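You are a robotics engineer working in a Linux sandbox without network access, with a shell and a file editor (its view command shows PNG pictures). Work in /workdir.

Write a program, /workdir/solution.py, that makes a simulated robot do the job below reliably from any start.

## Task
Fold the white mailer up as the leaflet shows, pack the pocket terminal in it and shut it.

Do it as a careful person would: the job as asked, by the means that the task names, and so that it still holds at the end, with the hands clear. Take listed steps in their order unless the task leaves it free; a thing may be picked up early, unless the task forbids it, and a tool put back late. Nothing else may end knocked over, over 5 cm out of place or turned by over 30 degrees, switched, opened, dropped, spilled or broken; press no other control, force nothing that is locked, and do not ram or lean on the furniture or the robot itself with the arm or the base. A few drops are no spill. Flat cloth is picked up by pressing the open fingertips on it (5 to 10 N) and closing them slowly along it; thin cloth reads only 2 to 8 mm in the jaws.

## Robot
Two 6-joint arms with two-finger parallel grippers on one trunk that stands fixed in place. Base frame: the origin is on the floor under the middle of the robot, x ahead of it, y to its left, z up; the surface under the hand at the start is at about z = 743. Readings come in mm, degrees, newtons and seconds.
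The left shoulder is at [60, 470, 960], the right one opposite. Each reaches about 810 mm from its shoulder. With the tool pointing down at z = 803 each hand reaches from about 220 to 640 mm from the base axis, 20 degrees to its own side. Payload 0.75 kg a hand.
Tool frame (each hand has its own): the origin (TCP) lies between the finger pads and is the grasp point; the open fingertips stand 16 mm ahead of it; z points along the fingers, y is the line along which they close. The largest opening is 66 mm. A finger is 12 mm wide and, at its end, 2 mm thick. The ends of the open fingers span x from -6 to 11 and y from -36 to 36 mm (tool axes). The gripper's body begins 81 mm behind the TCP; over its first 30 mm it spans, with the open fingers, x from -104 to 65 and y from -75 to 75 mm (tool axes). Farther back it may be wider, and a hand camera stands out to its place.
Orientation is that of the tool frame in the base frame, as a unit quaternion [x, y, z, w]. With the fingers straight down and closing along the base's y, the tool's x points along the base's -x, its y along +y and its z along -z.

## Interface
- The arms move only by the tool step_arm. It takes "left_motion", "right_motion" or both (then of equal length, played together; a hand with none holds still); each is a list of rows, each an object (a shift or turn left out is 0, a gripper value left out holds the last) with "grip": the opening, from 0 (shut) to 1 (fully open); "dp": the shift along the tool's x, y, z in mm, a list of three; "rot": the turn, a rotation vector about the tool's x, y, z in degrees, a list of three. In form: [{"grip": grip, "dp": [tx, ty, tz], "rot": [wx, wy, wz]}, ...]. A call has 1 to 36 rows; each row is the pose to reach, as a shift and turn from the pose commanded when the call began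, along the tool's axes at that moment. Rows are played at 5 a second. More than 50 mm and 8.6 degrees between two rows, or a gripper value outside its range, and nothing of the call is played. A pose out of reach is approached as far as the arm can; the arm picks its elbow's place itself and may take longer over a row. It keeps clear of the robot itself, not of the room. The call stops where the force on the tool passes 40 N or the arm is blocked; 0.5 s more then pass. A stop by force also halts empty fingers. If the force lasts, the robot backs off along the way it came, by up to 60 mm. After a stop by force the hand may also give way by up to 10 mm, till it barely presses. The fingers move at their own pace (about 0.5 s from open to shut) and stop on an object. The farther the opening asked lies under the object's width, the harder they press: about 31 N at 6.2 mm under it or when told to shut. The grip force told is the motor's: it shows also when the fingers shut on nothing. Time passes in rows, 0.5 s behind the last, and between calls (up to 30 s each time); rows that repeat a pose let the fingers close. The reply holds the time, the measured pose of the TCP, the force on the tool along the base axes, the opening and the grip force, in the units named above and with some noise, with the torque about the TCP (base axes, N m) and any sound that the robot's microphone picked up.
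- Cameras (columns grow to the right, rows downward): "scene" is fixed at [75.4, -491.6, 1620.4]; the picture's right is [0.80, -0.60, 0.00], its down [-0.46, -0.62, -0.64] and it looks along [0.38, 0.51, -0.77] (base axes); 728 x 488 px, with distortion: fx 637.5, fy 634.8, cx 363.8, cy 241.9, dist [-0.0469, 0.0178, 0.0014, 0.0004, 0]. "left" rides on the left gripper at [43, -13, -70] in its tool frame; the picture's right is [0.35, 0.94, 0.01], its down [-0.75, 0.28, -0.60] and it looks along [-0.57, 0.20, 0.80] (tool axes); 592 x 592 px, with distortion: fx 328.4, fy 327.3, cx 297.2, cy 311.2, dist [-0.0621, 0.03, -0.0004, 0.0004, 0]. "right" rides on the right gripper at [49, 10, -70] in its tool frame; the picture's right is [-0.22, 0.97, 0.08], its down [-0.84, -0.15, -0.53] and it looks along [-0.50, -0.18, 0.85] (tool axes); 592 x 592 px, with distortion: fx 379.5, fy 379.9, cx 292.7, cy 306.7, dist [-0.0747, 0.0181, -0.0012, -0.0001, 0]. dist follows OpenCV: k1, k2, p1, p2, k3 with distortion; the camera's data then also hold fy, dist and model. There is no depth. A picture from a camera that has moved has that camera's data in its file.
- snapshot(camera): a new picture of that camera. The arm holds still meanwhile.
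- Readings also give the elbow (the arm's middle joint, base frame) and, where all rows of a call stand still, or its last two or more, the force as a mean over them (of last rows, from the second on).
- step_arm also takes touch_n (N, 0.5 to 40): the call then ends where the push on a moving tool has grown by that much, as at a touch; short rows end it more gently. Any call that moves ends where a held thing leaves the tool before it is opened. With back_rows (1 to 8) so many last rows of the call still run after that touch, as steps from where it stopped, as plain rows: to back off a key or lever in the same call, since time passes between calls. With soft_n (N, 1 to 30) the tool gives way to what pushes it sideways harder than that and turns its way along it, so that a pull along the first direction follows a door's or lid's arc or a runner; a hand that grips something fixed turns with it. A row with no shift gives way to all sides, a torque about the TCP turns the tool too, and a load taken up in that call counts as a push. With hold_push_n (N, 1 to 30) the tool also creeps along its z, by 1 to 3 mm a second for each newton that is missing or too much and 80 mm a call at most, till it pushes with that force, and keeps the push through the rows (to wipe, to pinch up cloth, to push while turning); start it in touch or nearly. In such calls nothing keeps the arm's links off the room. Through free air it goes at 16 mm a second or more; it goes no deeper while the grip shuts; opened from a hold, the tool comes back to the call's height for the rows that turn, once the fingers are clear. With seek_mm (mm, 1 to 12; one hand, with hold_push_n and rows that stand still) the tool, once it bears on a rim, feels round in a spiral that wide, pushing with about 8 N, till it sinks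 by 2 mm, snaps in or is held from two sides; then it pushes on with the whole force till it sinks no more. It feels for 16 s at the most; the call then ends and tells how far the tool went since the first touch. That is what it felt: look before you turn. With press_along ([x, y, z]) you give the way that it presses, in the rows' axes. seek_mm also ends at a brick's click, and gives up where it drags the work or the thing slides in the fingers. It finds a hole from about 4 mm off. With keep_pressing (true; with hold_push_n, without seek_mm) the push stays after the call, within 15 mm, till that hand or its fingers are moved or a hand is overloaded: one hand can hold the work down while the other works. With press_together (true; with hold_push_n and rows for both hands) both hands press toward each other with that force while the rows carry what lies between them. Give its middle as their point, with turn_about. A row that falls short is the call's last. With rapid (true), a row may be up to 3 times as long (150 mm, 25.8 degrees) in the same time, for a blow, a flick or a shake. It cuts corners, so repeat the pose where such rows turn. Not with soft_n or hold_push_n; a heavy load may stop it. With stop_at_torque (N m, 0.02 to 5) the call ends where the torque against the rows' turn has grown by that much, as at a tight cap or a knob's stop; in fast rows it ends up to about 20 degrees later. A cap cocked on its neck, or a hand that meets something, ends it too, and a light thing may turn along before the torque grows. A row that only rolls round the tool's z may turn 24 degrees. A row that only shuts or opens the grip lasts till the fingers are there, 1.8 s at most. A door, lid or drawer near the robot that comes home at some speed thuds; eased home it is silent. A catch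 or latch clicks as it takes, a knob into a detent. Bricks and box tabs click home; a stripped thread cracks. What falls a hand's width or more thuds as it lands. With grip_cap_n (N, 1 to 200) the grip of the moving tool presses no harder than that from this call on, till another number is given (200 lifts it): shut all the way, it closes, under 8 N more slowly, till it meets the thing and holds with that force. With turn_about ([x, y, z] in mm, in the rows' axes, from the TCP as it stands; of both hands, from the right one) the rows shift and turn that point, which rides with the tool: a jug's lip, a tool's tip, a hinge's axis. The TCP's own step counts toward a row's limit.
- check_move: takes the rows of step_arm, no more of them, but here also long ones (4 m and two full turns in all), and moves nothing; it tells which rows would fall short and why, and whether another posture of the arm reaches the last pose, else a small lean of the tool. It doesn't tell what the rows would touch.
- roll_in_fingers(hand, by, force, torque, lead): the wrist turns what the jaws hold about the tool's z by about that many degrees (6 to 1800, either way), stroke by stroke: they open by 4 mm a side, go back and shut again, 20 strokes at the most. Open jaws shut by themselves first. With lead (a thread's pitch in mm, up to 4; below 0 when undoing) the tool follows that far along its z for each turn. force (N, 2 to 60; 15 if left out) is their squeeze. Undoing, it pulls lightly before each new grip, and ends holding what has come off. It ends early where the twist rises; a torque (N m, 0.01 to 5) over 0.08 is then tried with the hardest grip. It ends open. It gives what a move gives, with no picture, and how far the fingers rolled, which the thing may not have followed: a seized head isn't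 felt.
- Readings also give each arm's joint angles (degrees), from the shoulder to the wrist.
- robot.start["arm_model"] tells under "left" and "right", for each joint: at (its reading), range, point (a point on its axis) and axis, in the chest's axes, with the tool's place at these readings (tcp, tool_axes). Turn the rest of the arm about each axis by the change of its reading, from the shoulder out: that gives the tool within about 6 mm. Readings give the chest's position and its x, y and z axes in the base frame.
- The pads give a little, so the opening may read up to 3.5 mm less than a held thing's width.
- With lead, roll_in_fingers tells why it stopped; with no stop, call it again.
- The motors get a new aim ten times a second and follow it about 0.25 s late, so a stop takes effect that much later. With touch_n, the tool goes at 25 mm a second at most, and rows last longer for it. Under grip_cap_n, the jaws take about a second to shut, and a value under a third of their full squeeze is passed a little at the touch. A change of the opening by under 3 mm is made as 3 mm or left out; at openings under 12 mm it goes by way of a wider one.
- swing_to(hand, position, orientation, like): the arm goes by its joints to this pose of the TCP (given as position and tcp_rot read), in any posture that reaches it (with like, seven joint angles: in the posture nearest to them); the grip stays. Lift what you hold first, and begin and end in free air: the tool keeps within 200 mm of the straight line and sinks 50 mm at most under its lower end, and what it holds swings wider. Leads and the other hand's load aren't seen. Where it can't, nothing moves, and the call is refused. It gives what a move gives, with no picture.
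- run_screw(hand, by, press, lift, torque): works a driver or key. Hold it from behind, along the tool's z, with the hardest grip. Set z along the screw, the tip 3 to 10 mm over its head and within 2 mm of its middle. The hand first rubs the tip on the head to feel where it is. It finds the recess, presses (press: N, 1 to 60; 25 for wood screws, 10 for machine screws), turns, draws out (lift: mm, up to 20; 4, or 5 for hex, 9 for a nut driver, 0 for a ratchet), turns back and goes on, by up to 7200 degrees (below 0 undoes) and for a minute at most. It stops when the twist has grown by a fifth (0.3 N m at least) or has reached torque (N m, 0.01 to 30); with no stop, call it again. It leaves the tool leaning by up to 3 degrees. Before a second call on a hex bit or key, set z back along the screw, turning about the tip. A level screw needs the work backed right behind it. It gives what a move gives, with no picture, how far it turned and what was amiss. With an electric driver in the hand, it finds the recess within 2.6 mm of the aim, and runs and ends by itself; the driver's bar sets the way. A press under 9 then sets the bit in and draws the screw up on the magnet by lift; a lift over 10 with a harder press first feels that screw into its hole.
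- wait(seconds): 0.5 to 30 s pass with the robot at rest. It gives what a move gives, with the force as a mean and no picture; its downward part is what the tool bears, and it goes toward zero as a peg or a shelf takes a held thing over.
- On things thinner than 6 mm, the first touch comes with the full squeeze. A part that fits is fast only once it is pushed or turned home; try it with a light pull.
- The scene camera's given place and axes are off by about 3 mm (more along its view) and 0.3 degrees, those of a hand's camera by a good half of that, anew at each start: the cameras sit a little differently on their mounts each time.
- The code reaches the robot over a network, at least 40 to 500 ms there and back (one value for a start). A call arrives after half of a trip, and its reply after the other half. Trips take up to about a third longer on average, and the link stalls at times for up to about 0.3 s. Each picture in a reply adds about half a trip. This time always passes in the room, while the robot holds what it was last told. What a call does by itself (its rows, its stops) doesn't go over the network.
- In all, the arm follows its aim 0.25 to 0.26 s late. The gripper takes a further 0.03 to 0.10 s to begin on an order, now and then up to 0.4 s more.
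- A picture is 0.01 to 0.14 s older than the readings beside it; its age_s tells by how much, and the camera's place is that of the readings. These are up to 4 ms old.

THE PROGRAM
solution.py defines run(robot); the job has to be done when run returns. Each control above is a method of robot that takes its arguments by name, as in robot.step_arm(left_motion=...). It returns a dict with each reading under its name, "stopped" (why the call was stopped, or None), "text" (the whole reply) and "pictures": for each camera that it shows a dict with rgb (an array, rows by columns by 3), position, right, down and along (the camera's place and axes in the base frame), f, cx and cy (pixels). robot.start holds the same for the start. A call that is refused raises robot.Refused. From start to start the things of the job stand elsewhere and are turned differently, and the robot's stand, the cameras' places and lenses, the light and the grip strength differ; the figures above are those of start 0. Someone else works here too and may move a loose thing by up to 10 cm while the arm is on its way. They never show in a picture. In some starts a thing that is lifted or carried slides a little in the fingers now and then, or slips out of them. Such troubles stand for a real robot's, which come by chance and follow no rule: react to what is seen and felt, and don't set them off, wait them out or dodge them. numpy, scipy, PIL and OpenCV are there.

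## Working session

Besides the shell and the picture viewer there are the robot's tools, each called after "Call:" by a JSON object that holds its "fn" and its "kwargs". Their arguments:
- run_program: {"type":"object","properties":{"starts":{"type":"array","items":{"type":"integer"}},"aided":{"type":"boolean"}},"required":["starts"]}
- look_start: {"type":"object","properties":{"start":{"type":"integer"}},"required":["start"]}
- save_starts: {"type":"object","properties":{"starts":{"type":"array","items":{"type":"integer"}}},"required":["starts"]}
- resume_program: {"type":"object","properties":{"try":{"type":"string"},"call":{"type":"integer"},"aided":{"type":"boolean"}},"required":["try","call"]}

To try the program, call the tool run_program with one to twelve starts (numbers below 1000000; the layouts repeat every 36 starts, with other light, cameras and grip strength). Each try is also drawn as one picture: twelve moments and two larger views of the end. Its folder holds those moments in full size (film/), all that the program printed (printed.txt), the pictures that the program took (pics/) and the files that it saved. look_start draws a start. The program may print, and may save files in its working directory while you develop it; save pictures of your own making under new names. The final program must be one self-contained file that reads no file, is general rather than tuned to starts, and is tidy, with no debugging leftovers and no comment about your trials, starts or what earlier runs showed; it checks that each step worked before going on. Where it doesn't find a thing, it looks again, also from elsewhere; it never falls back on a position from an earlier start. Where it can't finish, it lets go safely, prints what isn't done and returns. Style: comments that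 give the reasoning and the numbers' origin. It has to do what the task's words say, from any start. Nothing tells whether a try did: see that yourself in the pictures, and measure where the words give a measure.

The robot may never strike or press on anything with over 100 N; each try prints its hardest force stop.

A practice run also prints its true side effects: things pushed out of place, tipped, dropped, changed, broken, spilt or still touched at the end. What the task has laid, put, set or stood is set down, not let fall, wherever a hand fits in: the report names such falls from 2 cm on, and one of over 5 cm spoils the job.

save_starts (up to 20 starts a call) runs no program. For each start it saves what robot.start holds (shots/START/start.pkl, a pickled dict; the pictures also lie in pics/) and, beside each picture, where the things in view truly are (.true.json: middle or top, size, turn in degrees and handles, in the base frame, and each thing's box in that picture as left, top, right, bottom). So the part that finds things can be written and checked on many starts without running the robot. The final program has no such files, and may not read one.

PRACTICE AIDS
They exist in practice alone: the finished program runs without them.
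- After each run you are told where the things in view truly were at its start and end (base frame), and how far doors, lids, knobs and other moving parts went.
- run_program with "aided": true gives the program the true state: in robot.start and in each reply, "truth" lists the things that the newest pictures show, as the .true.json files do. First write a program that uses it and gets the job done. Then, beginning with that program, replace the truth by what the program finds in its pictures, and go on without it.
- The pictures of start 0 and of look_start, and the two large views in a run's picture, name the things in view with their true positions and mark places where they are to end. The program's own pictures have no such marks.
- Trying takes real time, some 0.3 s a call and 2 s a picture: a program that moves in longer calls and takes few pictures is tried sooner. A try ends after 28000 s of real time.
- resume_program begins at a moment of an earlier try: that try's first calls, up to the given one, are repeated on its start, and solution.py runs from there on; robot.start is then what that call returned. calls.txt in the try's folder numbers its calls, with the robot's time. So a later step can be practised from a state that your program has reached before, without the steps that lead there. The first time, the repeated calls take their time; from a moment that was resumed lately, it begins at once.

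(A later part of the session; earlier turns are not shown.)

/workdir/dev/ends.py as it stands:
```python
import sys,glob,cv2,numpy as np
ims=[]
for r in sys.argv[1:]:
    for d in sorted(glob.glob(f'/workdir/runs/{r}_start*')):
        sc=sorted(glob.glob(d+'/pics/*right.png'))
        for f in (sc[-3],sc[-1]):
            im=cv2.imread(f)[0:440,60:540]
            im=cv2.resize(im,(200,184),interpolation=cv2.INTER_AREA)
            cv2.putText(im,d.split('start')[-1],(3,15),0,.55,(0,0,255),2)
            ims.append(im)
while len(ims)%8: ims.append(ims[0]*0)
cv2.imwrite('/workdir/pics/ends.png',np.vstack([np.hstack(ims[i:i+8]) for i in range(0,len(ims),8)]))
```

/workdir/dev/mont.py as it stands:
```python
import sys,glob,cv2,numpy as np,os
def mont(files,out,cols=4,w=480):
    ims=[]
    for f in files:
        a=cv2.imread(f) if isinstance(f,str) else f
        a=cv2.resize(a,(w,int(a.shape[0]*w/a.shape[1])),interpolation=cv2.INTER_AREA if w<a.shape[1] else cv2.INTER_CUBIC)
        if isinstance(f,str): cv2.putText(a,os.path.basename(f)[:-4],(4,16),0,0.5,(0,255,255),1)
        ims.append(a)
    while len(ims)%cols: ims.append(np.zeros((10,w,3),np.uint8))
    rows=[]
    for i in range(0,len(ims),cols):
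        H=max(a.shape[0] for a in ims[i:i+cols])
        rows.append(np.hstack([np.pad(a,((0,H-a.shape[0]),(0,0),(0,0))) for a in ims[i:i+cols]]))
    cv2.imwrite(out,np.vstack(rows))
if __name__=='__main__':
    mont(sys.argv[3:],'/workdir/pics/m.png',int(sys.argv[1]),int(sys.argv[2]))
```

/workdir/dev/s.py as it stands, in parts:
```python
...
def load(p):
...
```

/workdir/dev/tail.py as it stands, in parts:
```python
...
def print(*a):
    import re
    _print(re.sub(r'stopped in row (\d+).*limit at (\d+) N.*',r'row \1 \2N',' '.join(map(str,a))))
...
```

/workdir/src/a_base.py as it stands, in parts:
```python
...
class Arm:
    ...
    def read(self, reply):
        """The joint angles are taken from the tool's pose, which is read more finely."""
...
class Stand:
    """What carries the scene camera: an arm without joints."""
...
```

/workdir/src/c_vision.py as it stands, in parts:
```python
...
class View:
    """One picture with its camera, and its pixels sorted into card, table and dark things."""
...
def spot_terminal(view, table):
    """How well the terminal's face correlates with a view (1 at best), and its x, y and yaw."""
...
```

```bash
cd /workdir && python dev/ends.py 093 && python - <<'E'
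import glob,cv2,numpy as np,json
ims=[]
for s in (314,315,319):
    fs=sorted(glob.glob(f'/workdir/runs/093_start{s}/pics/*right.png'))
    close=[f for f in fs if json.load(open(f[:-3]+'json'))['position'][2]<960 and json.load(open(f[:-3]+'json'))['along'][2]<-.7]
    print(s,[f.split('/')[-1][:3] for f in close])
    sel=close[:6] if s!=319 else close[-6:]
    for f in sel:
        im=cv2.resize(cv2.imread(f),(200,200),interpolation=cv2.INTER_AREA); cv2.putText(im,str(s)+' '+f.split('/')[-1][:3],(3,15),0,.5,(0,0,255),2); ims.append(im)
cv2.imwrite('/workdir/pics/m.png',np.vstack([np.hstack(ims[i:i+6]) for i in (0,6,12)]))
E
cat src/d_room.py | sed -n 1,95p
```

```text
314 ['039', '041', '055', '057', '060', '388', '390', '392']
315 []
319 ['037', '040', '042', '391', '393', '395']


# ------------------------------------------------------------------------- room on the table

# Both hands reach all sides of the mailer only near the robot's middle line. The left hand does
# the work behind the back wall, so the mailer lies a little to the left, with its back turned so.
WORK_Y, WORK_YAW = 55., -88.


def reaches(places):
    """The level distances of places from the two shoulders."""
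    return np.linalg.norm(places[:, None, :2] - SHOULDERS[:, :2], axis=-1)


class Room:
    """A map of how far each place on the table is from anything that has to stay untouched."""

    CELL = 4.
    CELLS = grid(np.arange(100, 900, CELL), np.arange(-700, 700, CELL))

    def __init__(self, views, mailer, terminal):
        def bare_behind(*heights):
            return np.any([view.bare(self.CELLS + [0, 0, mailer.table + height])
                           for view, height in product(views, heights)], axis=0)

        def distances(free):
            free = cv2.medianBlur(free.astype(np.uint8), 3)
            return self.CELL * (cv2.distanceTransform(free, cv2.DIST_L2, 5)
                                - cv2.distanceTransform(1 - free, cv2.DIST_L2, 5))

        free = bare_behind(0) | (off_blank(apply(inverse(mailer.frame), self.CELLS)) < 8)
        free |= off_terminal(terminal, self.CELLS) < 25  # with the table that it hides
        # A thing is low if some view shows the table through the air above it.
        self.to_any, self.to_tall = distances(free), distances(free | bare_behind(25, 50, 75, 100))

    def clearance(self, points, tall=False):
        """The level distance of points from any thing, or from the tall ones only."""
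        cells = (points - self.CELLS[0, 0]) / self.CELL
        return lookup(self.to_tall if tall else self.to_any, cells, -99.)

    def work_place(self):
        """The place on the work line that is far enough from the platform and the table's edge."""
        ears = grid((-155, 155), (-76,)).reshape(-1, 3)  # a finger presses on the table there
        places = np.array([(x, WORK_Y, WORK_YAW) for x in range(362, 388, 5)])
        return places[np.minimum(self.clearance(placed(places, ears)).min(1), 10).argmax()]

    def parking_places(self, terminal, mailer, work):
        """Places where the terminal is out of the way, the best first; none if it already is."""
        places = np.array([terminal, *product(range(260, 641, 15), range(-480, 601, 15),
                                              range(0, 180, 30))])
        jaws = placed(places, grid((-20, 20), (-45, 45)).reshape(-1, 3))
        body = placed(places, grid(np.linspace(-70, 70, 7), (-29, 0, 29)).reshape(-1, 3))
        x, y, _ = np.moveaxis(apply(inverse(planar(*work)), body), -1, 0)
        # Leaning hands sweep low to 340 mm beside the floor's middle, but not right of the lid.
        off_work = np.maximum(abs(x) - 340, np.minimum(x - 190, y - 100))
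        off_mailer = off_blank(apply(inverse(mailer.frame), body))
        margin = np.hstack([self.clearance(jaws), self.clearance(body), off_work,
                            off_mailer - 10]).min(1)
        if margin[0] > 0:
            return []
        merit = (np.minimum(margin, 25) - .03 * np.linalg.norm(places[:, :2] - terminal[:2], axis=1)
                 - .1 * np.maximum(reaches(places).min(1), 500)
                 + .1 * np.minimum(self.clearance(places, tall=True), 150))  # the hand's span
        if margin.max() <= 0:
            raise Setback('there is no room for the terminal')
        return [places[k] for k in np.argsort(-merit) if margin[k] > 0]


# One fingertip pushes the flat blank at `point` of its rim, where `inward` is the rim's normal;
# `path` holds the places that the blank passes, in the frame of the place where it began.
Push = namedtuple('Push', 'point inward path')


def list_pushes(step=12., steps=12):
    """Pushes on the straight parts of the rim, square to it and 20 degrees to either side.

    Friction is spread evenly under the blank. So the middle of its area moves along the force, and
    it turns by the force's moment over the squared radius of gyration.
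    """
    middle = FACE.mean(0) * [1, 1, 0]
    gyration = FACE[:, :2].var(0).sum()
    contacts = ((145.4, -76, 180), (203.5, 0, 180), (145.4, 76, 180), (132, 177, 180),
                (110, 205.3, -110), (182, 52.3, -93), (182, -52.3, 93), (55, -107.5, 90))
    pushes = []
    for (x, y, normal), side, slant in product(contacts, SIDES, (-20, 0, 20)):
        point, inward = vec(x * side, y, 0), vec(cos(normal) * side, sin(normal), 0)
        force = rot(z=slant) @ inward
        spin = np.cross(point - middle, force) / gyration
        scale = step / np.linalg.norm(force + np.cross(spin, point - middle))
        motion = pose(rot(*np.degrees(spin * scale)), middle + force * scale) @ shift(*-middle)
        pushes.append(Push(point, inward, np.array(
            [place_of(np.linalg.matrix_power(motion, k)) for k in range(steps + 1)])))
    return pushes

Traceback (most recent call last):
  File "<stdin>", line 10, in <module>
ValueError: need at least one array to concatenate
```

View /workdir/pics/ends.png

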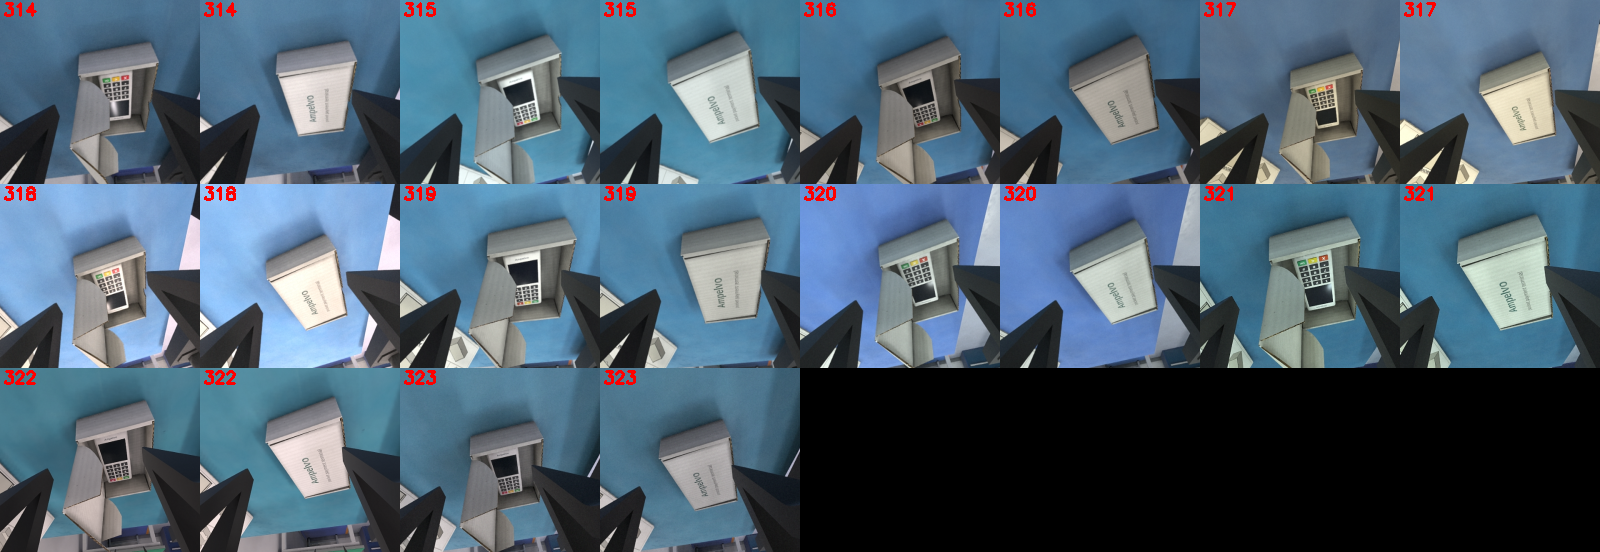

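View /workdir/pics/m.png

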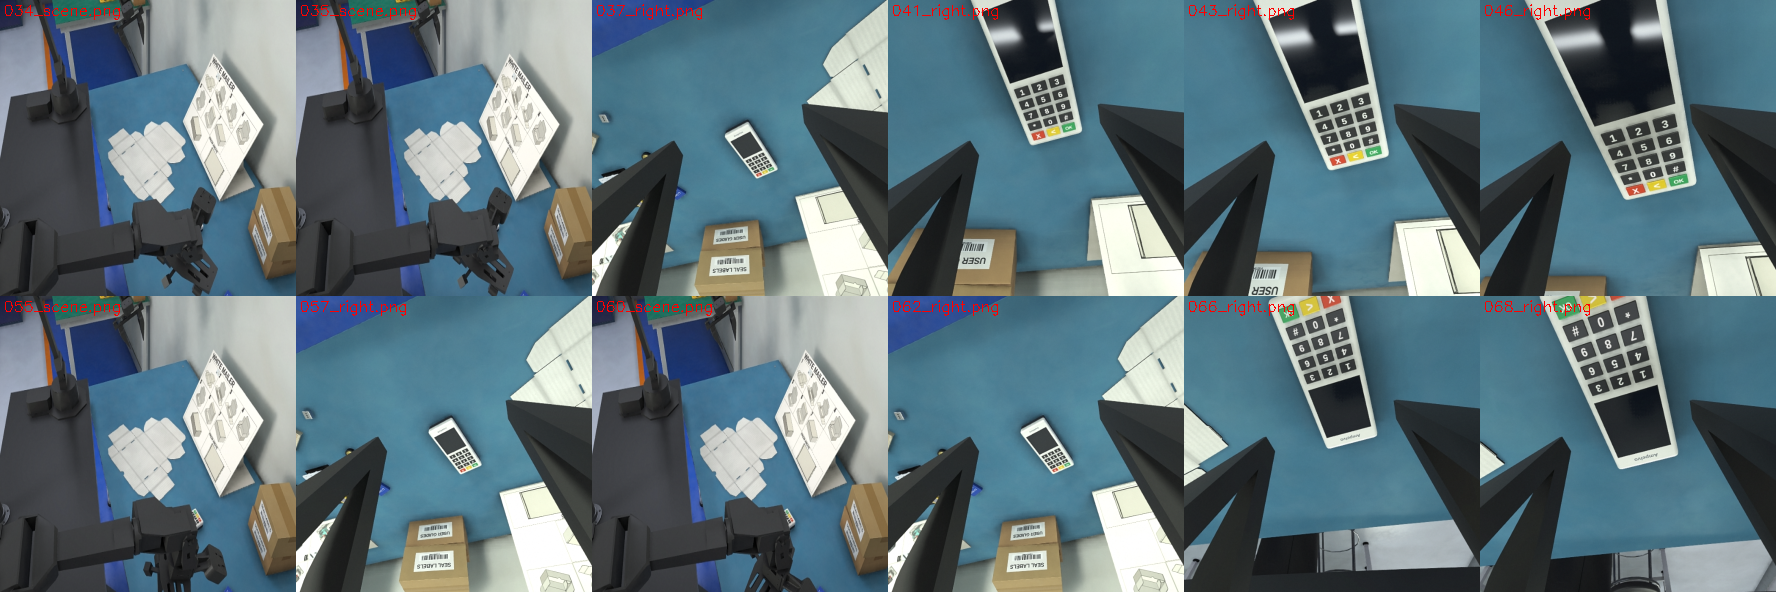

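```bash
cd /workdir && rm pics/m.png; python - <<'E'
import glob,cv2,numpy as np,json
rows=[]
for s,lo,hi in ((314,34,62),(315,34,70),(319,365,400)):
    fs=[f for f in sorted(glob.glob(f'/workdir/runs/093_start{s}/pics/*.png')) if 'scene' not in f and lo<=int(f.split('/')[-1][:3])<=hi][:8]
    ims=[]
    for f in fs:
        im=cv2.resize(cv2.imread(f),(180,180),interpolation=cv2.INTER_AREA); cv2.putText(im,str(s)+' '+f.split('/')[-1][:5],(3,15),0,.5,(0,0,255),2); ims.append(im)
    while len(ims)<8: ims.append(ims[0]*0)
    rows.append(np.hstack(ims))
cv2.imwrite('/workdir/pics/m.png',np.vstack(rows))
E
```

```text
(no output)
```

View /workdir/pics/m.png

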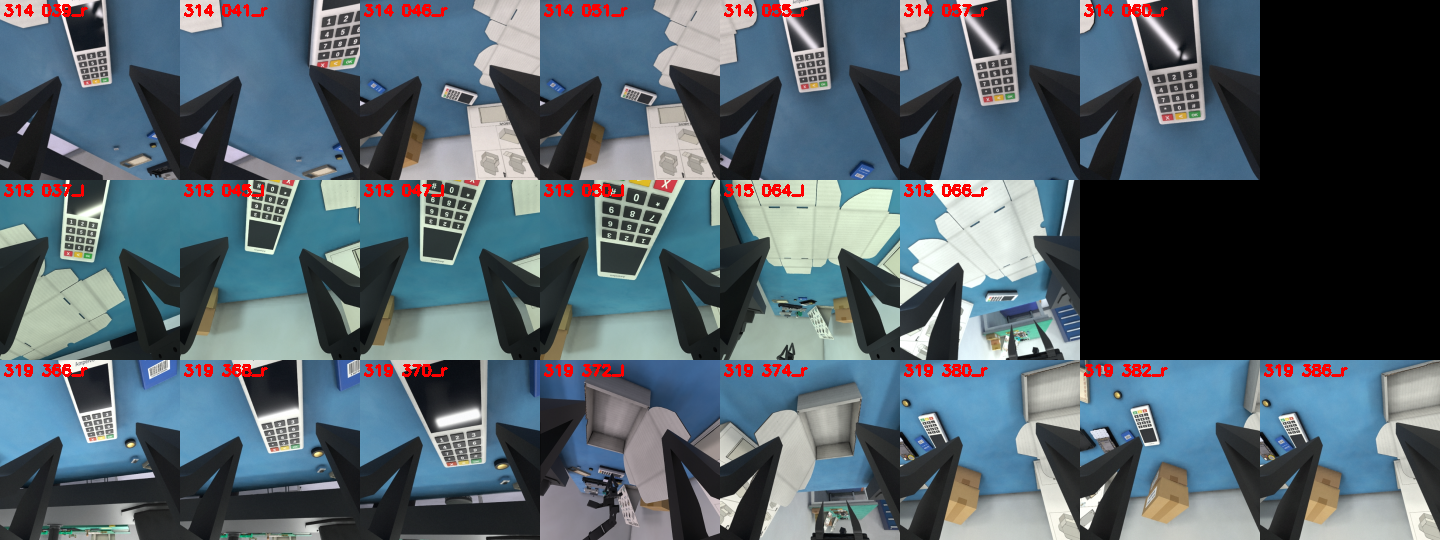

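```bash
cd /workdir/dev && cat > t319.py <<'E'
exec(open('s.py').read())
for s,tb,ns in ((315,740,('037_left','045_left','047_left','050_left')),(319,740,('366_right','368_right','370_right','391_right','393_right','395_right'))):
  d=f'/workdir/runs/093_start{s}/pics/'
  for n in ns:
    p=json.load(open(d+n+'.json')); bgr=cv2.imread(d+n+'.png'); p['rgb']=bgr[...,::-1]
    v=View(p,Stand())
    print(s,n,[(round(r[0],2),*map(int,r[1])) for r in (spot_terminal(v,tb+k) for k in (-12,-6,0,6,12))])
E
python t319.py
```

```text
315 037_left [(0.76, 514, 28, -32), (0.76, 514, 28, -32), (0.76, 514, 28, -32), (0.76, 514, 28, -32), (0.43, 365, 288, 127)]
315 045_left [(0.8, 514, 30, -32), (0.8, 514, 30, -32), (0.5, 473, 55, 148), (0.57, 501, 37, -32), (0.35, 680, 106, 129)]
315 047_left [(0.77, 513, 31, -32), (0.77, 513, 31, -32), (0.57, 502, 38, -32), (0.57, 502, 38, -32), (0.35, 647, 88, 128)]
315 050_left [(0.74, 515, 31, -32), (0.74, 515, 31, -32), (0.58, 504, 38, -32), (0.33, 701, 117, -88), (0.33, 690, 117, -87)]
319 366_right [(0.38, 444, -396, -2), (0.63, 414, -341, -2), (0.73, 417, -342, -1), (0.73, 417, -342, -1), (0.73, 417, -342, -1)]
319 368_right [(0.49, 443, -370, 89), (0.54, 417, -344, -2), (0.58, 419, -344, -2), (0.58, 419, -344, -2), (0.58, 419, -344, -2)]
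319 370_right [(0.5, 447, -378, -91), (0.34, 186, -385, -176), (0.33, 209, -381, -177), (0.55, 422, -346, -2), (0.33, 257, -374, -177)]
319 391_right [(0.65, 414, -341, 0), (0.77, 415, -341, -1), (0.77, 415, -341, -1), (0.77, 415, -341, -1), (0.77, 415, -341, -1)]
319 393_right [(0.62, 418, -344, 0), (0.75, 418, -344, -1), (0.75, 418, -344, -1), (0.75, 418, -344, -1), (0.74, 417, -344, -1)]
319 395_right [(0.4, 552, -355, -184), (0.71, 420, -345, -1), (0.71, 420, -345, -1), (0.71, 420, -345, -1), (0.71, 420, -345, -1)]
```

```bash
cd /workdir && rm -f pics/m.png; cat > dev/leaf.py <<'E'
import glob,cv2,numpy as np
sift=cv2.SIFT_create()
def load(d): return cv2.resize(cv2.imread(sorted(glob.glob(d+'/pics/*scene.png'))[1],0),None,fx=2,fy=2,interpolation=cv2.INTER_CUBIC)
ref=load('/workdir/runs/091_start304'); mask=np.zeros_like(ref); mask[100:780,:570]=255
k0,d0=sift.detectAndCompute(ref,mask); ims=[]
for d in sorted(glob.glob('/workdir/runs/09[123]_*')):
    im=load(d); k,de=sift.detectAndCompute(im,None)
    m=[a for a,b in cv2.BFMatcher().knnMatch(d0,de,k=2) if a.distance<.8*b.distance]
    if len(m)<10: continue
    H,ok=cv2.findHomography(np.float32([k[a.trainIdx].pt for a in m]),np.float32([k0[a.queryIdx].pt for a in m]),cv2.RANSAC,4)
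    if H is None or ok.sum()<20: continue
    w=cv2.resize(cv2.warpPerspective(im,H,(600,800))[100:],(240,280),interpolation=cv2.INTER_AREA); cv2.putText(w,d[-3:],(3,15),0,.5,255,2); ims.append(w)
print(len(ims)); ims=ims[:12]
while len(ims)%6: ims.append(ims[0]*0)
cv2.imwrite('/workdir/pics/m.png',np.vstack([np.hstack(ims[i:i+6]) for i in range(0,len(ims),6)]))
E
python dev/leaf.py
```

```text
24
```

View /workdir/pics/m.png

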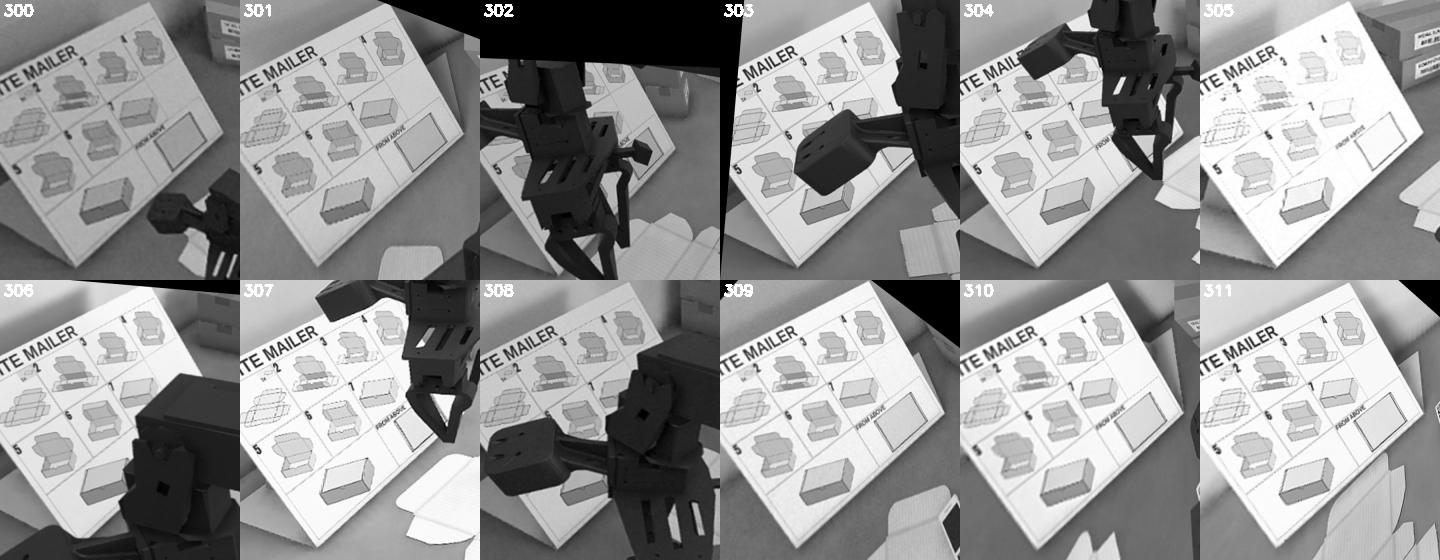

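```bash
cd /workdir && cmp solution.py bak/solution091.py && echo same
```

```text
same
```

Call:
{"fn": "run_program", "kwargs": {"starts": [324,325,326,327,328,329,330,331,332,333,334,335]}}

```text
start 324: the program ran to its end; ended at 992 s after 421 calls; force stops 0; side effects: none; picture: runs/094_start324/film.png
truly, at the start (base frame, mm): white mailer middle [321.0, -31.0, 744.0], turned -92.0 degrees; pocket terminal middle [590.0, -297.0, 756.0], turned 93.0 degrees; white mailer inside top [325.0, -31.0, 745.0], turned -92.0 degrees; white mailer left outer wall middle [325.0, 91.0, 744.0], turned to 0.0 degrees (shut 90.0, open 0.0); white mailer left wall top middle [326.0, 120.0, 744.0], turned to 0.0 degrees (shut 90.0, open 0.0); white mailer left inner wall middle [327.0, 147.0, 744.0], turned to 0.0 degrees (shut 90.0, open 0.0); white mailer left back ear middle [405.0, 85.0, 744.0], turned to 0.0 degrees (shut 90.0, open 0.0); white mailer left front ear middle [244.0, 89.0, 744.0], turned to -0.0 degrees (shut 90.0, open 0.0); white mailer back wall middle [404.0, -33.0, 744.0], turned to -0.0 degrees (shut 90.0, open 0.0); white mailer left lid wing middle [490.0, 71.0, 744.0], turned to 0.0 degrees (shut 90.0, open 0.0); white mailer front wall middle [240.0, -28.0, 744.0], turned to 0.0 degrees (shut 90.0, open 0.0); white mailer right inner wall middle [316.0, -209.0, 744.0], turned to 0.0 degrees (shut 90.0, open 0.0); white mailer right wall top middle [317.0, -181.0, 744.0], turned to 0.0 degrees (shut 90.0, open 0.0); white mailer lid middle [484.0, -35.0, 744.0], turned to -0.0 degrees (shut 90.0, open 0.0); white mailer right outer wall middle [318.0, -153.0, 744.0], turned to 0.0 degrees (shut 90.0, open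 0.0); white mailer right back ear middle [399.0, -151.0, 744.0], turned to 0.0 degrees (shut 90.0, open 0.0)
truly, at the end (base frame, mm): white mailer right wall top middle [361.0, -36.0, 796.0], turned to 90.9 degrees (shut 90.0, open 0.0); white mailer left wall top middle [356.0, 151.0, 796.0], turned to 88.5 degrees (shut 90.0, open 0.0); white mailer right lid wing middle [360.0, -30.0, 774.0], turned to 88.8 degrees (shut 90.0, open 0.0); white mailer left lid wing middle [355.0, 146.0, 774.0], turned to 87.8 degrees (shut 90.0, open 0.0); white mailer right outer wall middle [361.0, -38.0, 770.0], turned to 89.5 degrees (shut 90.0, open 0.0); white mailer left outer wall middle [356.0, 154.0, 770.0], turned to 89.5 degrees (shut 90.0, open 0.0); white mailer right inner wall middle [361.0, -33.0, 770.0], turned to 88.3 degrees (shut 90.0, open 0.0); white mailer left inner wall middle [356.0, 149.0, 770.0], turned to 91.6 degrees (shut 90.0, open 0.0); white mailer lid middle [359.0, 58.0, 793.0], turned to 91.5 degrees (shut 90.0, open 0.0); white mailer back wall middle [414.0, 59.0, 770.0], turned to 90.7 degrees (shut 90.0, open 0.0); white mailer tuck flap middle [305.0, 56.0, 768.0], turned to 88.0 degrees (shut 90.0, open 0.0); white mailer front wall middle [302.0, 56.0, 769.0], turned to 89.4 degrees (shut 90.0, open 0.0); mailer leaflet middle [775.0, 39.0, 875.0], turned -90.0 degrees
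truly, parts that move: white mailer left outer wall turns from 90 (shut) to 0 (open) degrees: 0 at the start, 0 to 90.5 on the way, 89.5 at the end; white mailer left wall top turns from 90 (shut) to 0 (open) degrees: 0 at the start, -0.3 to 102.7 on the way, 88.5 at the end; white mailer left inner wall turns from 90 (shut) to 0 (open) degrees: 0 at the start, 0 to 105 on the way, 91.6 at the end; white mailer left back ear turns from 90 (shut) to 0 (open) degrees: 0 at the start, -12.3 to 163.3 on the way, 89.5 at the end; white mailer left front ear turns from 90 (shut) to 0 (open) degrees: -0 at the start, -42.6 to 171.7 on the way, 89.5 at the end; white mailer back wall turns from 90 (shut) to 0 (open) degrees: -0 at the start, -0 to 145.5 on the way, 90.7 at the end; white mailer left lid wing turns from 90 (shut) to 0 (open) degrees: 0 at the start, -1.2 to 120.6 on the way, 87.8 at the end; white mailer front wall turns from 90 (shut) to 0 (open) degrees: 0 at the start, 0 to 153.4 on the way, 89.4 at the end
packing the terminal: stopped in row 5 (right hand): the held thing left the tool; the commanded pose is now the measured one
packing the terminal: the terminal is not in sight
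packing the terminal: stopped in row 18 (right hand): the held thing left the tool; the commanded pose is now the measured one
Done: the terminal is in the folded mailer, and its lid is shut.

start 325: the program ran to its end; ended at 1051 s after 419 calls; force stops 0; side effects: none; picture: runs/094_start325/film.png
truly, at the start (base frame, mm): white mailer middle [397.0, 309.0, 739.0], turned -84.0 degrees; pocket terminal middle [419.0, -98.0, 752.0], turned -144.0 degrees; white mailer inside top [401.0, 310.0, 740.0], turned -84.0 degrees; white mailer right front ear middle [329.0, 184.0, 739.0], turned to -0.0 degrees (shut 90.0, open 0.0); white mailer right inner wall middle [415.0, 132.0, 739.0], turned to 0.0 degrees (shut 90.0, open 0.0); white mailer right wall top middle [412.0, 160.0, 739.0], turned to 0.0 degrees (shut 90.0, open 0.0); white mailer left outer wall middle [384.0, 431.0, 739.0], turned to 0.0 degrees (shut 90.0, open 0.0); white mailer left wall top middle [381.0, 459.0, 739.0], turned to 0.0 degrees (shut 90.0, open 0.0); white mailer right outer wall middle [409.0, 188.0, 739.0], turned to 0.0 degrees (shut 90.0, open 0.0); white mailer left back ear middle [464.0, 435.0, 739.0], turned to 0.0 degrees (shut 90.0, open 0.0); white mailer left inner wall middle [378.0, 487.0, 739.0], turned to 0.0 degrees (shut 90.0, open 0.0); white mailer left front ear middle [304.0, 418.0, 739.0], turned to -0.0 degrees (shut 90.0, open 0.0); white mailer back wall middle [478.0, 318.0, 739.0], turned to -0.0 degrees (shut 90.0, open 0.0); white mailer front wall middle [315.0, 301.0, 739.0], turned to 0.0 degrees (shut 90.0, open 0.0); white mailer left lid wing middle [550.0, 433.0, 739.0], turned to 0.0 degrees (shut 90.0, open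 0.0); white mailer lid middle [559.0, 326.0, 739.0], turned to -0.0 degrees (shut 90.0, open 0.0)
truly, at the end (base frame, mm): white mailer right wall top middle [348.0, -44.0, 791.0], turned to 88.7 degrees (shut 90.0, open 0.0); white mailer left wall top middle [344.0, 143.0, 791.0], turned to 89.8 degrees (shut 90.0, open 0.0); white mailer right lid wing middle [347.0, -39.0, 770.0], turned to 88.0 degrees (shut 90.0, open 0.0); white mailer right outer wall middle [348.0, -47.0, 765.0], turned to 89.5 degrees (shut 90.0, open 0.0); white mailer left lid wing middle [343.0, 137.0, 770.0], turned to 87.9 degrees (shut 90.0, open 0.0); white mailer left outer wall middle [344.0, 145.0, 765.0], turned to 89.5 degrees (shut 90.0, open 0.0); white mailer right inner wall middle [348.0, -42.0, 766.0], turned to 91.4 degrees (shut 90.0, open 0.0); white mailer left inner wall middle [344.0, 141.0, 766.0], turned to 90.3 degrees (shut 90.0, open 0.0); white mailer lid middle [346.0, 49.0, 789.0], turned to 91.0 degrees (shut 90.0, open 0.0); white mailer back wall middle [402.0, 51.0, 765.0], turned to 91.2 degrees (shut 90.0, open 0.0); white mailer front wall middle [290.0, 48.0, 765.0], turned to 89.2 degrees (shut 90.0, open 0.0); white mailer tuck flap middle [292.0, 48.0, 764.0], turned to 88.6 degrees (shut 90.0, open 0.0); round speaker middle [424.0, -347.0, 742.0], turned -118.0 degrees; stripe reader middle [342.0, -385.0, 743.0], turned -74.0 degrees; flat battery middle [579.0, -311.0, 743.0], turned -105.0 degrees; aerial frame middle [460.0, -442.0, 743.0], turned -31.0 degrees
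truly, parts that move: white mailer right front ear turns from 90 (shut) to 0 (open) degrees: -0 at the start, -52.5 to 172 on the way, 89.5 at the end; white mailer right inner wall turns from 90 (shut) to 0 (open) degrees: 0 at the start, 0 to 106 on the way, 91.4 at the end; white mailer right wall top turns from 90 (shut) to 0 (open) degrees: 0 at the start, -0.5 to 101.7 on the way, 88.7 at the end; white mailer left outer wall turns from 90 (shut) to 0 (open) degrees: 0 at the start, 0 to 90.5 on the way, 89.5 at the end; white mailer left wall top turns from 90 (shut) to 0 (open) degrees: 0 at the start, -0.2 to 102.6 on the way, 89.8 at the end; white mailer right outer wall turns from 90 (shut) to 0 (open) degrees: 0 at the start, 0 to 90.5 on the way, 89.5 at the end; white mailer left back ear turns from 90 (shut) to 0 (open) degrees: 0 at the start, -13.7 to 162.2 on the way, 89.5 at the end; white mailer left inner wall turns from 90 (shut) to 0 (open) degrees: 0 at the start, 0 to 103.4 on the way, 90.3 at the end
Done: the terminal is in the folded mailer, and its lid is shut.

start 326: the program ran to its end; ended at 885 s after 432 calls; force stops 0; side effects: none; picture: runs/094_start326/film.png
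truly, at the start (base frame, mm): white mailer middle [354.0, 124.0, 741.0], turned -56.0 degrees; pocket terminal middle [385.0, -125.0, 754.0], turned -30.0 degrees; white mailer inside top [357.0, 126.0, 742.0], turned -56.0 degrees; white mailer right front ear middle [354.0, -18.0, 741.0], turned to -0.0 degrees (shut 90.0, open 0.0); white mailer back wall middle [422.0, 171.0, 741.0], turned to -0.0 degrees (shut 90.0, open 0.0); white mailer right wall top middle [439.0, 0.0, 741.0], turned to -0.0 degrees (shut 90.0, open 0.0); white mailer left back ear middle [354.0, 267.0, 741.0], turned to 0.0 degrees (shut 90.0, open 0.0); white mailer right outer wall middle [423.0, 24.0, 741.0], turned to -0.0 degrees (shut 90.0, open 0.0); white mailer right inner wall middle [455.0, -23.0, 741.0], turned to -0.0 degrees (shut 90.0, open 0.0); white mailer left outer wall middle [285.0, 225.0, 741.0], turned to -0.0 degrees (shut 90.0, open 0.0); white mailer left wall top middle [269.0, 248.0, 741.0], turned to -0.0 degrees (shut 90.0, open 0.0); white mailer lid middle [488.0, 216.0, 741.0], turned to 0.0 degrees (shut 90.0, open 0.0); white mailer front wall middle [287.0, 78.0, 741.0], turned to 0.0 degrees (shut 90.0, open 0.0); white mailer left lid wing middle [430.0, 306.0, 741.0], turned to 0.0 degrees (shut 90.0, open 0.0); white mailer left inner wall middle [253.0, 271.0, 741.0], turned to -0.0 degrees (shut 90.0, open 0.0); white mailer left front ear middle [221.0, 176.0, 741.0], turned to 0.0 degrees (shut 90.0, open 0.0)
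truly, at the end (base frame, mm): white mailer right wall top middle [366.0, -40.0, 793.0], turned to 89.2 degrees (shut 90.0, open 0.0); white mailer left wall top middle [352.0, 147.0, 793.0], turned to 88.8 degrees (shut 90.0, open 0.0); white mailer right lid wing middle [364.0, -34.0, 771.0], turned to 88.1 degrees (shut 90.0, open 0.0); white mailer right outer wall middle [366.0, -42.0, 767.0], turned to 89.5 degrees (shut 90.0, open 0.0); white mailer right inner wall middle [365.0, -37.0, 767.0], turned to 91.0 degrees (shut 90.0, open 0.0); white mailer left lid wing middle [350.0, 142.0, 771.0], turned to 87.8 degrees (shut 90.0, open 0.0); white mailer left outer wall middle [351.0, 150.0, 767.0], turned to 89.5 degrees (shut 90.0, open 0.0); white mailer left inner wall middle [352.0, 145.0, 767.0], turned to 91.3 degrees (shut 90.0, open 0.0); white mailer lid middle [358.0, 54.0, 791.0], turned to 90.7 degrees (shut 90.0, open 0.0); white mailer back wall middle [414.0, 58.0, 767.0], turned to 91.5 degrees (shut 90.0, open 0.0); white mailer front wall middle [302.0, 50.0, 766.0], turned to 89.0 degrees (shut 90.0, open 0.0); white mailer tuck flap middle [304.0, 50.0, 765.0], turned to 88.8 degrees (shut 90.0, open 0.0); round speaker middle [372.0, -391.0, 744.0], turned -148.0 degrees; flat battery middle [469.0, -387.0, 745.0], turned -130.0 degrees; mailer leaflet middle [700.0, 314.0, 872.0], turned -77.0 degrees; stripe reader middle [270.0, -401.0, 745.0], turned -73.0 degrees
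truly, parts that move: white mailer right front ear turns from 90 (shut) to 0 (open) degrees: -0 at the start, -49.1 to 172 on the way, 89.5 at the end; white mailer back wall turns from 90 (shut) to 0 (open) degrees: -0 at the start, -0.1 to 145.4 on the way, 91.5 at the end; white mailer right wall top turns from 90 (shut) to 0 (open) degrees: -0 at the start, -0.6 to 102.8 on the way, 89.2 at the end; white mailer left back ear turns from 90 (shut) to 0 (open) degrees: 0 at the start, -12.2 to 163.1 on the way, 89.5 at the end; white mailer right outer wall turns from 90 (shut) to 0 (open) degrees: -0 at the start, -0 to 90.5 on the way, 89.5 at the end; white mailer right inner wall turns from 90 (shut) to 0 (open) degrees: -0 at the start, -0 to 111.8 on the way, 91 at the end; white mailer left outer wall turns from 90 (shut) to 0 (open) degrees: -0 at the start, -0 to 90.5 on the way, 89.5 at the end; white mailer left wall top turns from 90 (shut) to 0 (open) degrees: -0 at the start, -0.3 to 100.4 on the way, 88.8 at the end
putting the terminal aside: stopped in row 9 (right hand): the held thing left the tool; the commanded pose is now the measured one
Done: the terminal is in the folded mailer, and its lid is shut.

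start 327: the program ran to its end; ended at 820 s after 395 calls; force stops 0; side effects: none; picture: runs/094_start327/film.png
truly, at the start (base frame, mm): white mailer middle [309.0, 117.0, 741.0], turned -107.0 degrees; pocket terminal middle [332.0, -164.0, 754.0], turned 24.0 degrees; white mailer inside top [313.0, 116.0, 742.0], turned -107.0 degrees; white mailer right back ear middle [352.0, -19.0, 741.0], turned to 0.0 degrees (shut 90.0, open 0.0); white mailer right inner wall middle [257.0, -54.0, 741.0], turned to 0.0 degrees (shut 90.0, open 0.0); white mailer right wall top middle [265.0, -27.0, 741.0], turned to 0.0 degrees (shut 90.0, open 0.0); white mailer right outer wall middle [274.0, 0.0, 741.0], turned to 0.0 degrees (shut 90.0, open 0.0); white mailer right lid wing middle [436.0, -34.0, 741.0], turned to 0.0 degrees (shut 90.0, open 0.0); white mailer left back ear middle [421.0, 206.0, 741.0], turned to 0.0 degrees (shut 90.0, open 0.0); white mailer left outer wall middle [345.0, 233.0, 741.0], turned to -0.0 degrees (shut 90.0, open 0.0); white mailer left wall top middle [353.0, 261.0, 741.0], turned to 0.0 degrees (shut 90.0, open 0.0); white mailer back wall middle [388.0, 93.0, 741.0], turned to -0.0 degrees (shut 90.0, open 0.0); white mailer left inner wall middle [361.0, 287.0, 741.0], turned to 0.0 degrees (shut 90.0, open 0.0); white mailer left lid wing middle [498.0, 171.0, 741.0], turned to 0.0 degrees (shut 90.0, open 0.0); white mailer left front ear middle [267.0, 253.0, 741.0], turned to -0.0 degrees (shut 90.0, open 0.0); white mailer right front ear middle [198.0, 28.0, 741.0], turned to -0.0 degrees (shut 90.0, open 0.0)
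truly, at the end (base frame, mm): white mailer right wall top middle [360.0, -41.0, 793.0], turned to 91.1 degrees (shut 90.0, open 0.0); white mailer left wall top middle [355.0, 146.0, 793.0], turned to 89.1 degrees (shut 90.0, open 0.0); white mailer right lid wing middle [358.0, -36.0, 772.0], turned to 88.5 degrees (shut 90.0, open 0.0); white mailer right outer wall middle [360.0, -44.0, 767.0], turned to 89.5 degrees (shut 90.0, open 0.0); white mailer left lid wing middle [354.0, 140.0, 772.0], turned to 87.8 degrees (shut 90.0, open 0.0); white mailer right inner wall middle [360.0, -39.0, 768.0], turned to 88.5 degrees (shut 90.0, open 0.0); white mailer left outer wall middle [355.0, 148.0, 767.0], turned to 89.5 degrees (shut 90.0, open 0.0); white mailer left inner wall middle [355.0, 144.0, 768.0], turned to 91.0 degrees (shut 90.0, open 0.0); white mailer lid middle [357.0, 52.0, 791.0], turned to 90.8 degrees (shut 90.0, open 0.0); white mailer back wall middle [413.0, 54.0, 767.0], turned to 91.4 degrees (shut 90.0, open 0.0); white mailer front wall middle [301.0, 51.0, 767.0], turned to 89.0 degrees (shut 90.0, open 0.0); white mailer tuck flap middle [303.0, 51.0, 766.0], turned to 88.8 degrees (shut 90.0, open 0.0); mailer leaflet middle [749.0, 52.0, 873.0], turned -92.0 degrees; stripe reader middle [411.0, -492.0, 745.0], turned -91.0 degrees; flat battery middle [502.0, -477.0, 745.0], turned -132.0 degrees
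truly, parts that move: white mailer right back ear turns from 90 (shut) to 0 (open) degrees: 0 at the start, -10.4 to 164.8 on the way, 89.5 at the end; white mailer right inner wall turns from 90 (shut) to 0 (open) degrees: 0 at the start, 0 to 105.2 on the way, 88.5 at the end; white mailer right wall top turns from 90 (shut) to 0 (open) degrees: 0 at the start, -0.5 to 101 on the way, 91.1 at the end; white mailer right outer wall turns from 90 (shut) to 0 (open) degrees: 0 at the start, 0 to 90.5 on the way, 89.5 at the end; white mailer right lid wing turns from 90 (shut) to 0 (open) degrees: 0 at the start, 0 to 122.3 on the way, 88.5 at the end; white mailer left back ear turns from 90 (shut) to 0 (open) degrees: 0 at the start, -12.2 to 163.4 on the way, 89.5 at the end; white mailer left outer wall turns from 90 (shut) to 0 (open) degrees: -0 at the start, -0 to 90.5 on the way, 89.5 at the end; white mailer left wall top turns from 90 (shut) to 0 (open) degrees: 0 at the start, -0.3 to 101.2 on the way, 89.1 at the end
bringing the blank between the hands: the left arm has no posture for the push
Done: the terminal is in the folded mailer, and its lid is shut.

start 328: the program ran to its end; ended at 928 s after 412 calls; force stops 0; side effects: none; picture: runs/094_start328/film.png
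truly, at the start (base frame, mm): white mailer middle [351.0, 109.0, 735.0], turned -82.0 degrees; pocket terminal middle [511.0, -162.0, 748.0], turned -94.0 degrees; white mailer inside top [355.0, 110.0, 736.0], turned -82.0 degrees; white mailer right inner wall middle [377.0, -67.0, 735.0], turned to 0.0 degrees (shut 90.0, open 0.0); white mailer right wall top middle [373.0, -39.0, 735.0], turned to 0.0 degrees (shut 90.0, open 0.0); white mailer right outer wall middle [369.0, -11.0, 735.0], turned to 0.0 degrees (shut 90.0, open 0.0); white mailer right front ear middle [288.0, -19.0, 735.0], turned to -0.0 degrees (shut 90.0, open 0.0); white mailer front wall middle [270.0, 98.0, 735.0], turned to 0.0 degrees (shut 90.0, open 0.0); white mailer left outer wall middle [333.0, 230.0, 735.0], turned to 0.0 degrees (shut 90.0, open 0.0); white mailer right back ear middle [448.0, 5.0, 735.0], turned to 0.0 degrees (shut 90.0, open 0.0); white mailer left front ear middle [254.0, 214.0, 735.0], turned to -0.0 degrees (shut 90.0, open 0.0); white mailer back wall middle [432.0, 121.0, 735.0], turned to -0.0 degrees (shut 90.0, open 0.0); white mailer left wall top middle [329.0, 258.0, 735.0], turned to 0.0 degrees (shut 90.0, open 0.0); white mailer left back ear middle [413.0, 238.0, 735.0], turned to 0.0 degrees (shut 90.0, open 0.0); white mailer left inner wall middle [325.0, 286.0, 735.0], turned to 0.0 degrees (shut 90.0, open 0.0); white mailer lid middle [512.0, 133.0, 735.0], turned to -0.0 degrees (shut 90.0, open 0.0)
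truly, at the end (base frame, mm): white mailer right wall top middle [381.0, -40.0, 787.0], turned to 88.4 degrees (shut 90.0, open 0.0); white mailer left wall top middle [363.0, 147.0, 787.0], turned to 88.0 degrees (shut 90.0, open 0.0); white mailer right lid wing middle [379.0, -34.0, 766.0], turned to 87.9 degrees (shut 90.0, open 0.0); white mailer right outer wall middle [382.0, -42.0, 761.0], turned to 89.5 degrees (shut 90.0, open 0.0); white mailer left lid wing middle [362.0, 141.0, 766.0], turned to 87.8 degrees (shut 90.0, open 0.0); white mailer right inner wall middle [381.0, -37.0, 762.0], turned to 91.7 degrees (shut 90.0, open 0.0); white mailer left outer wall middle [363.0, 149.0, 761.0], turned to 89.5 degrees (shut 90.0, open 0.0); white mailer left inner wall middle [364.0, 145.0, 762.0], turned to 92.2 degrees (shut 90.0, open 0.0); white mailer lid middle [372.0, 54.0, 785.0], turned to 90.9 degrees (shut 90.0, open 0.0); white mailer back wall middle [428.0, 59.0, 761.0], turned to 91.3 degrees (shut 90.0, open 0.0); white mailer front wall middle [316.0, 48.0, 761.0], turned to 89.1 degrees (shut 90.0, open 0.0); white mailer tuck flap middle [318.0, 48.0, 760.0], turned to 88.6 degrees (shut 90.0, open 0.0); mailer leaflet middle [727.0, 242.0, 867.0], turned -92.0 degrees; flat battery middle [548.0, -459.0, 739.0], turned -48.0 degrees
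truly, parts that move: white mailer right inner wall turns from 90 (shut) to 0 (open) degrees: 0 at the start, 0 to 105.6 on the way, 91.7 at the end; white mailer right wall top turns from 90 (shut) to 0 (open) degrees: 0 at the start, -0.6 to 102.7 on the way, 88.4 at the end; white mailer right outer wall turns from 90 (shut) to 0 (open) degrees: 0 at the start, 0 to 90.5 on the way, 89.5 at the end; white mailer right front ear turns from 90 (shut) to 0 (open) degrees: -0 at the start, -50.6 to 172 on the way, 89.5 at the end; white mailer front wall turns from 90 (shut) to 0 (open) degrees: 0 at the start, 0 to 155.4 on the way, 89.1 at the end; white mailer left outer wall turns from 90 (shut) to 0 (open) degrees: 0 at the start, -0.2 to 90.5 on the way, 89.5 at the end; white mailer right back ear turns from 90 (shut) to 0 (open) degrees: 0 at the start, -10.2 to 167.1 on the way, 89.5 at the end; white mailer left front ear turns from 90 (shut) to 0 (open) degrees: -0 at the start, -50.6 to 171 on the way, 89.5 at the end
putting the terminal aside: the terminal is not in sight
putting the terminal aside: the terminal is not where it was
Done: the terminal is in the folded mailer, and its lid is shut.

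start 329: the program ran to its end; ended at 972 s after 423 calls; force stops 0; side effects: none; picture: runs/094_start329/film.png
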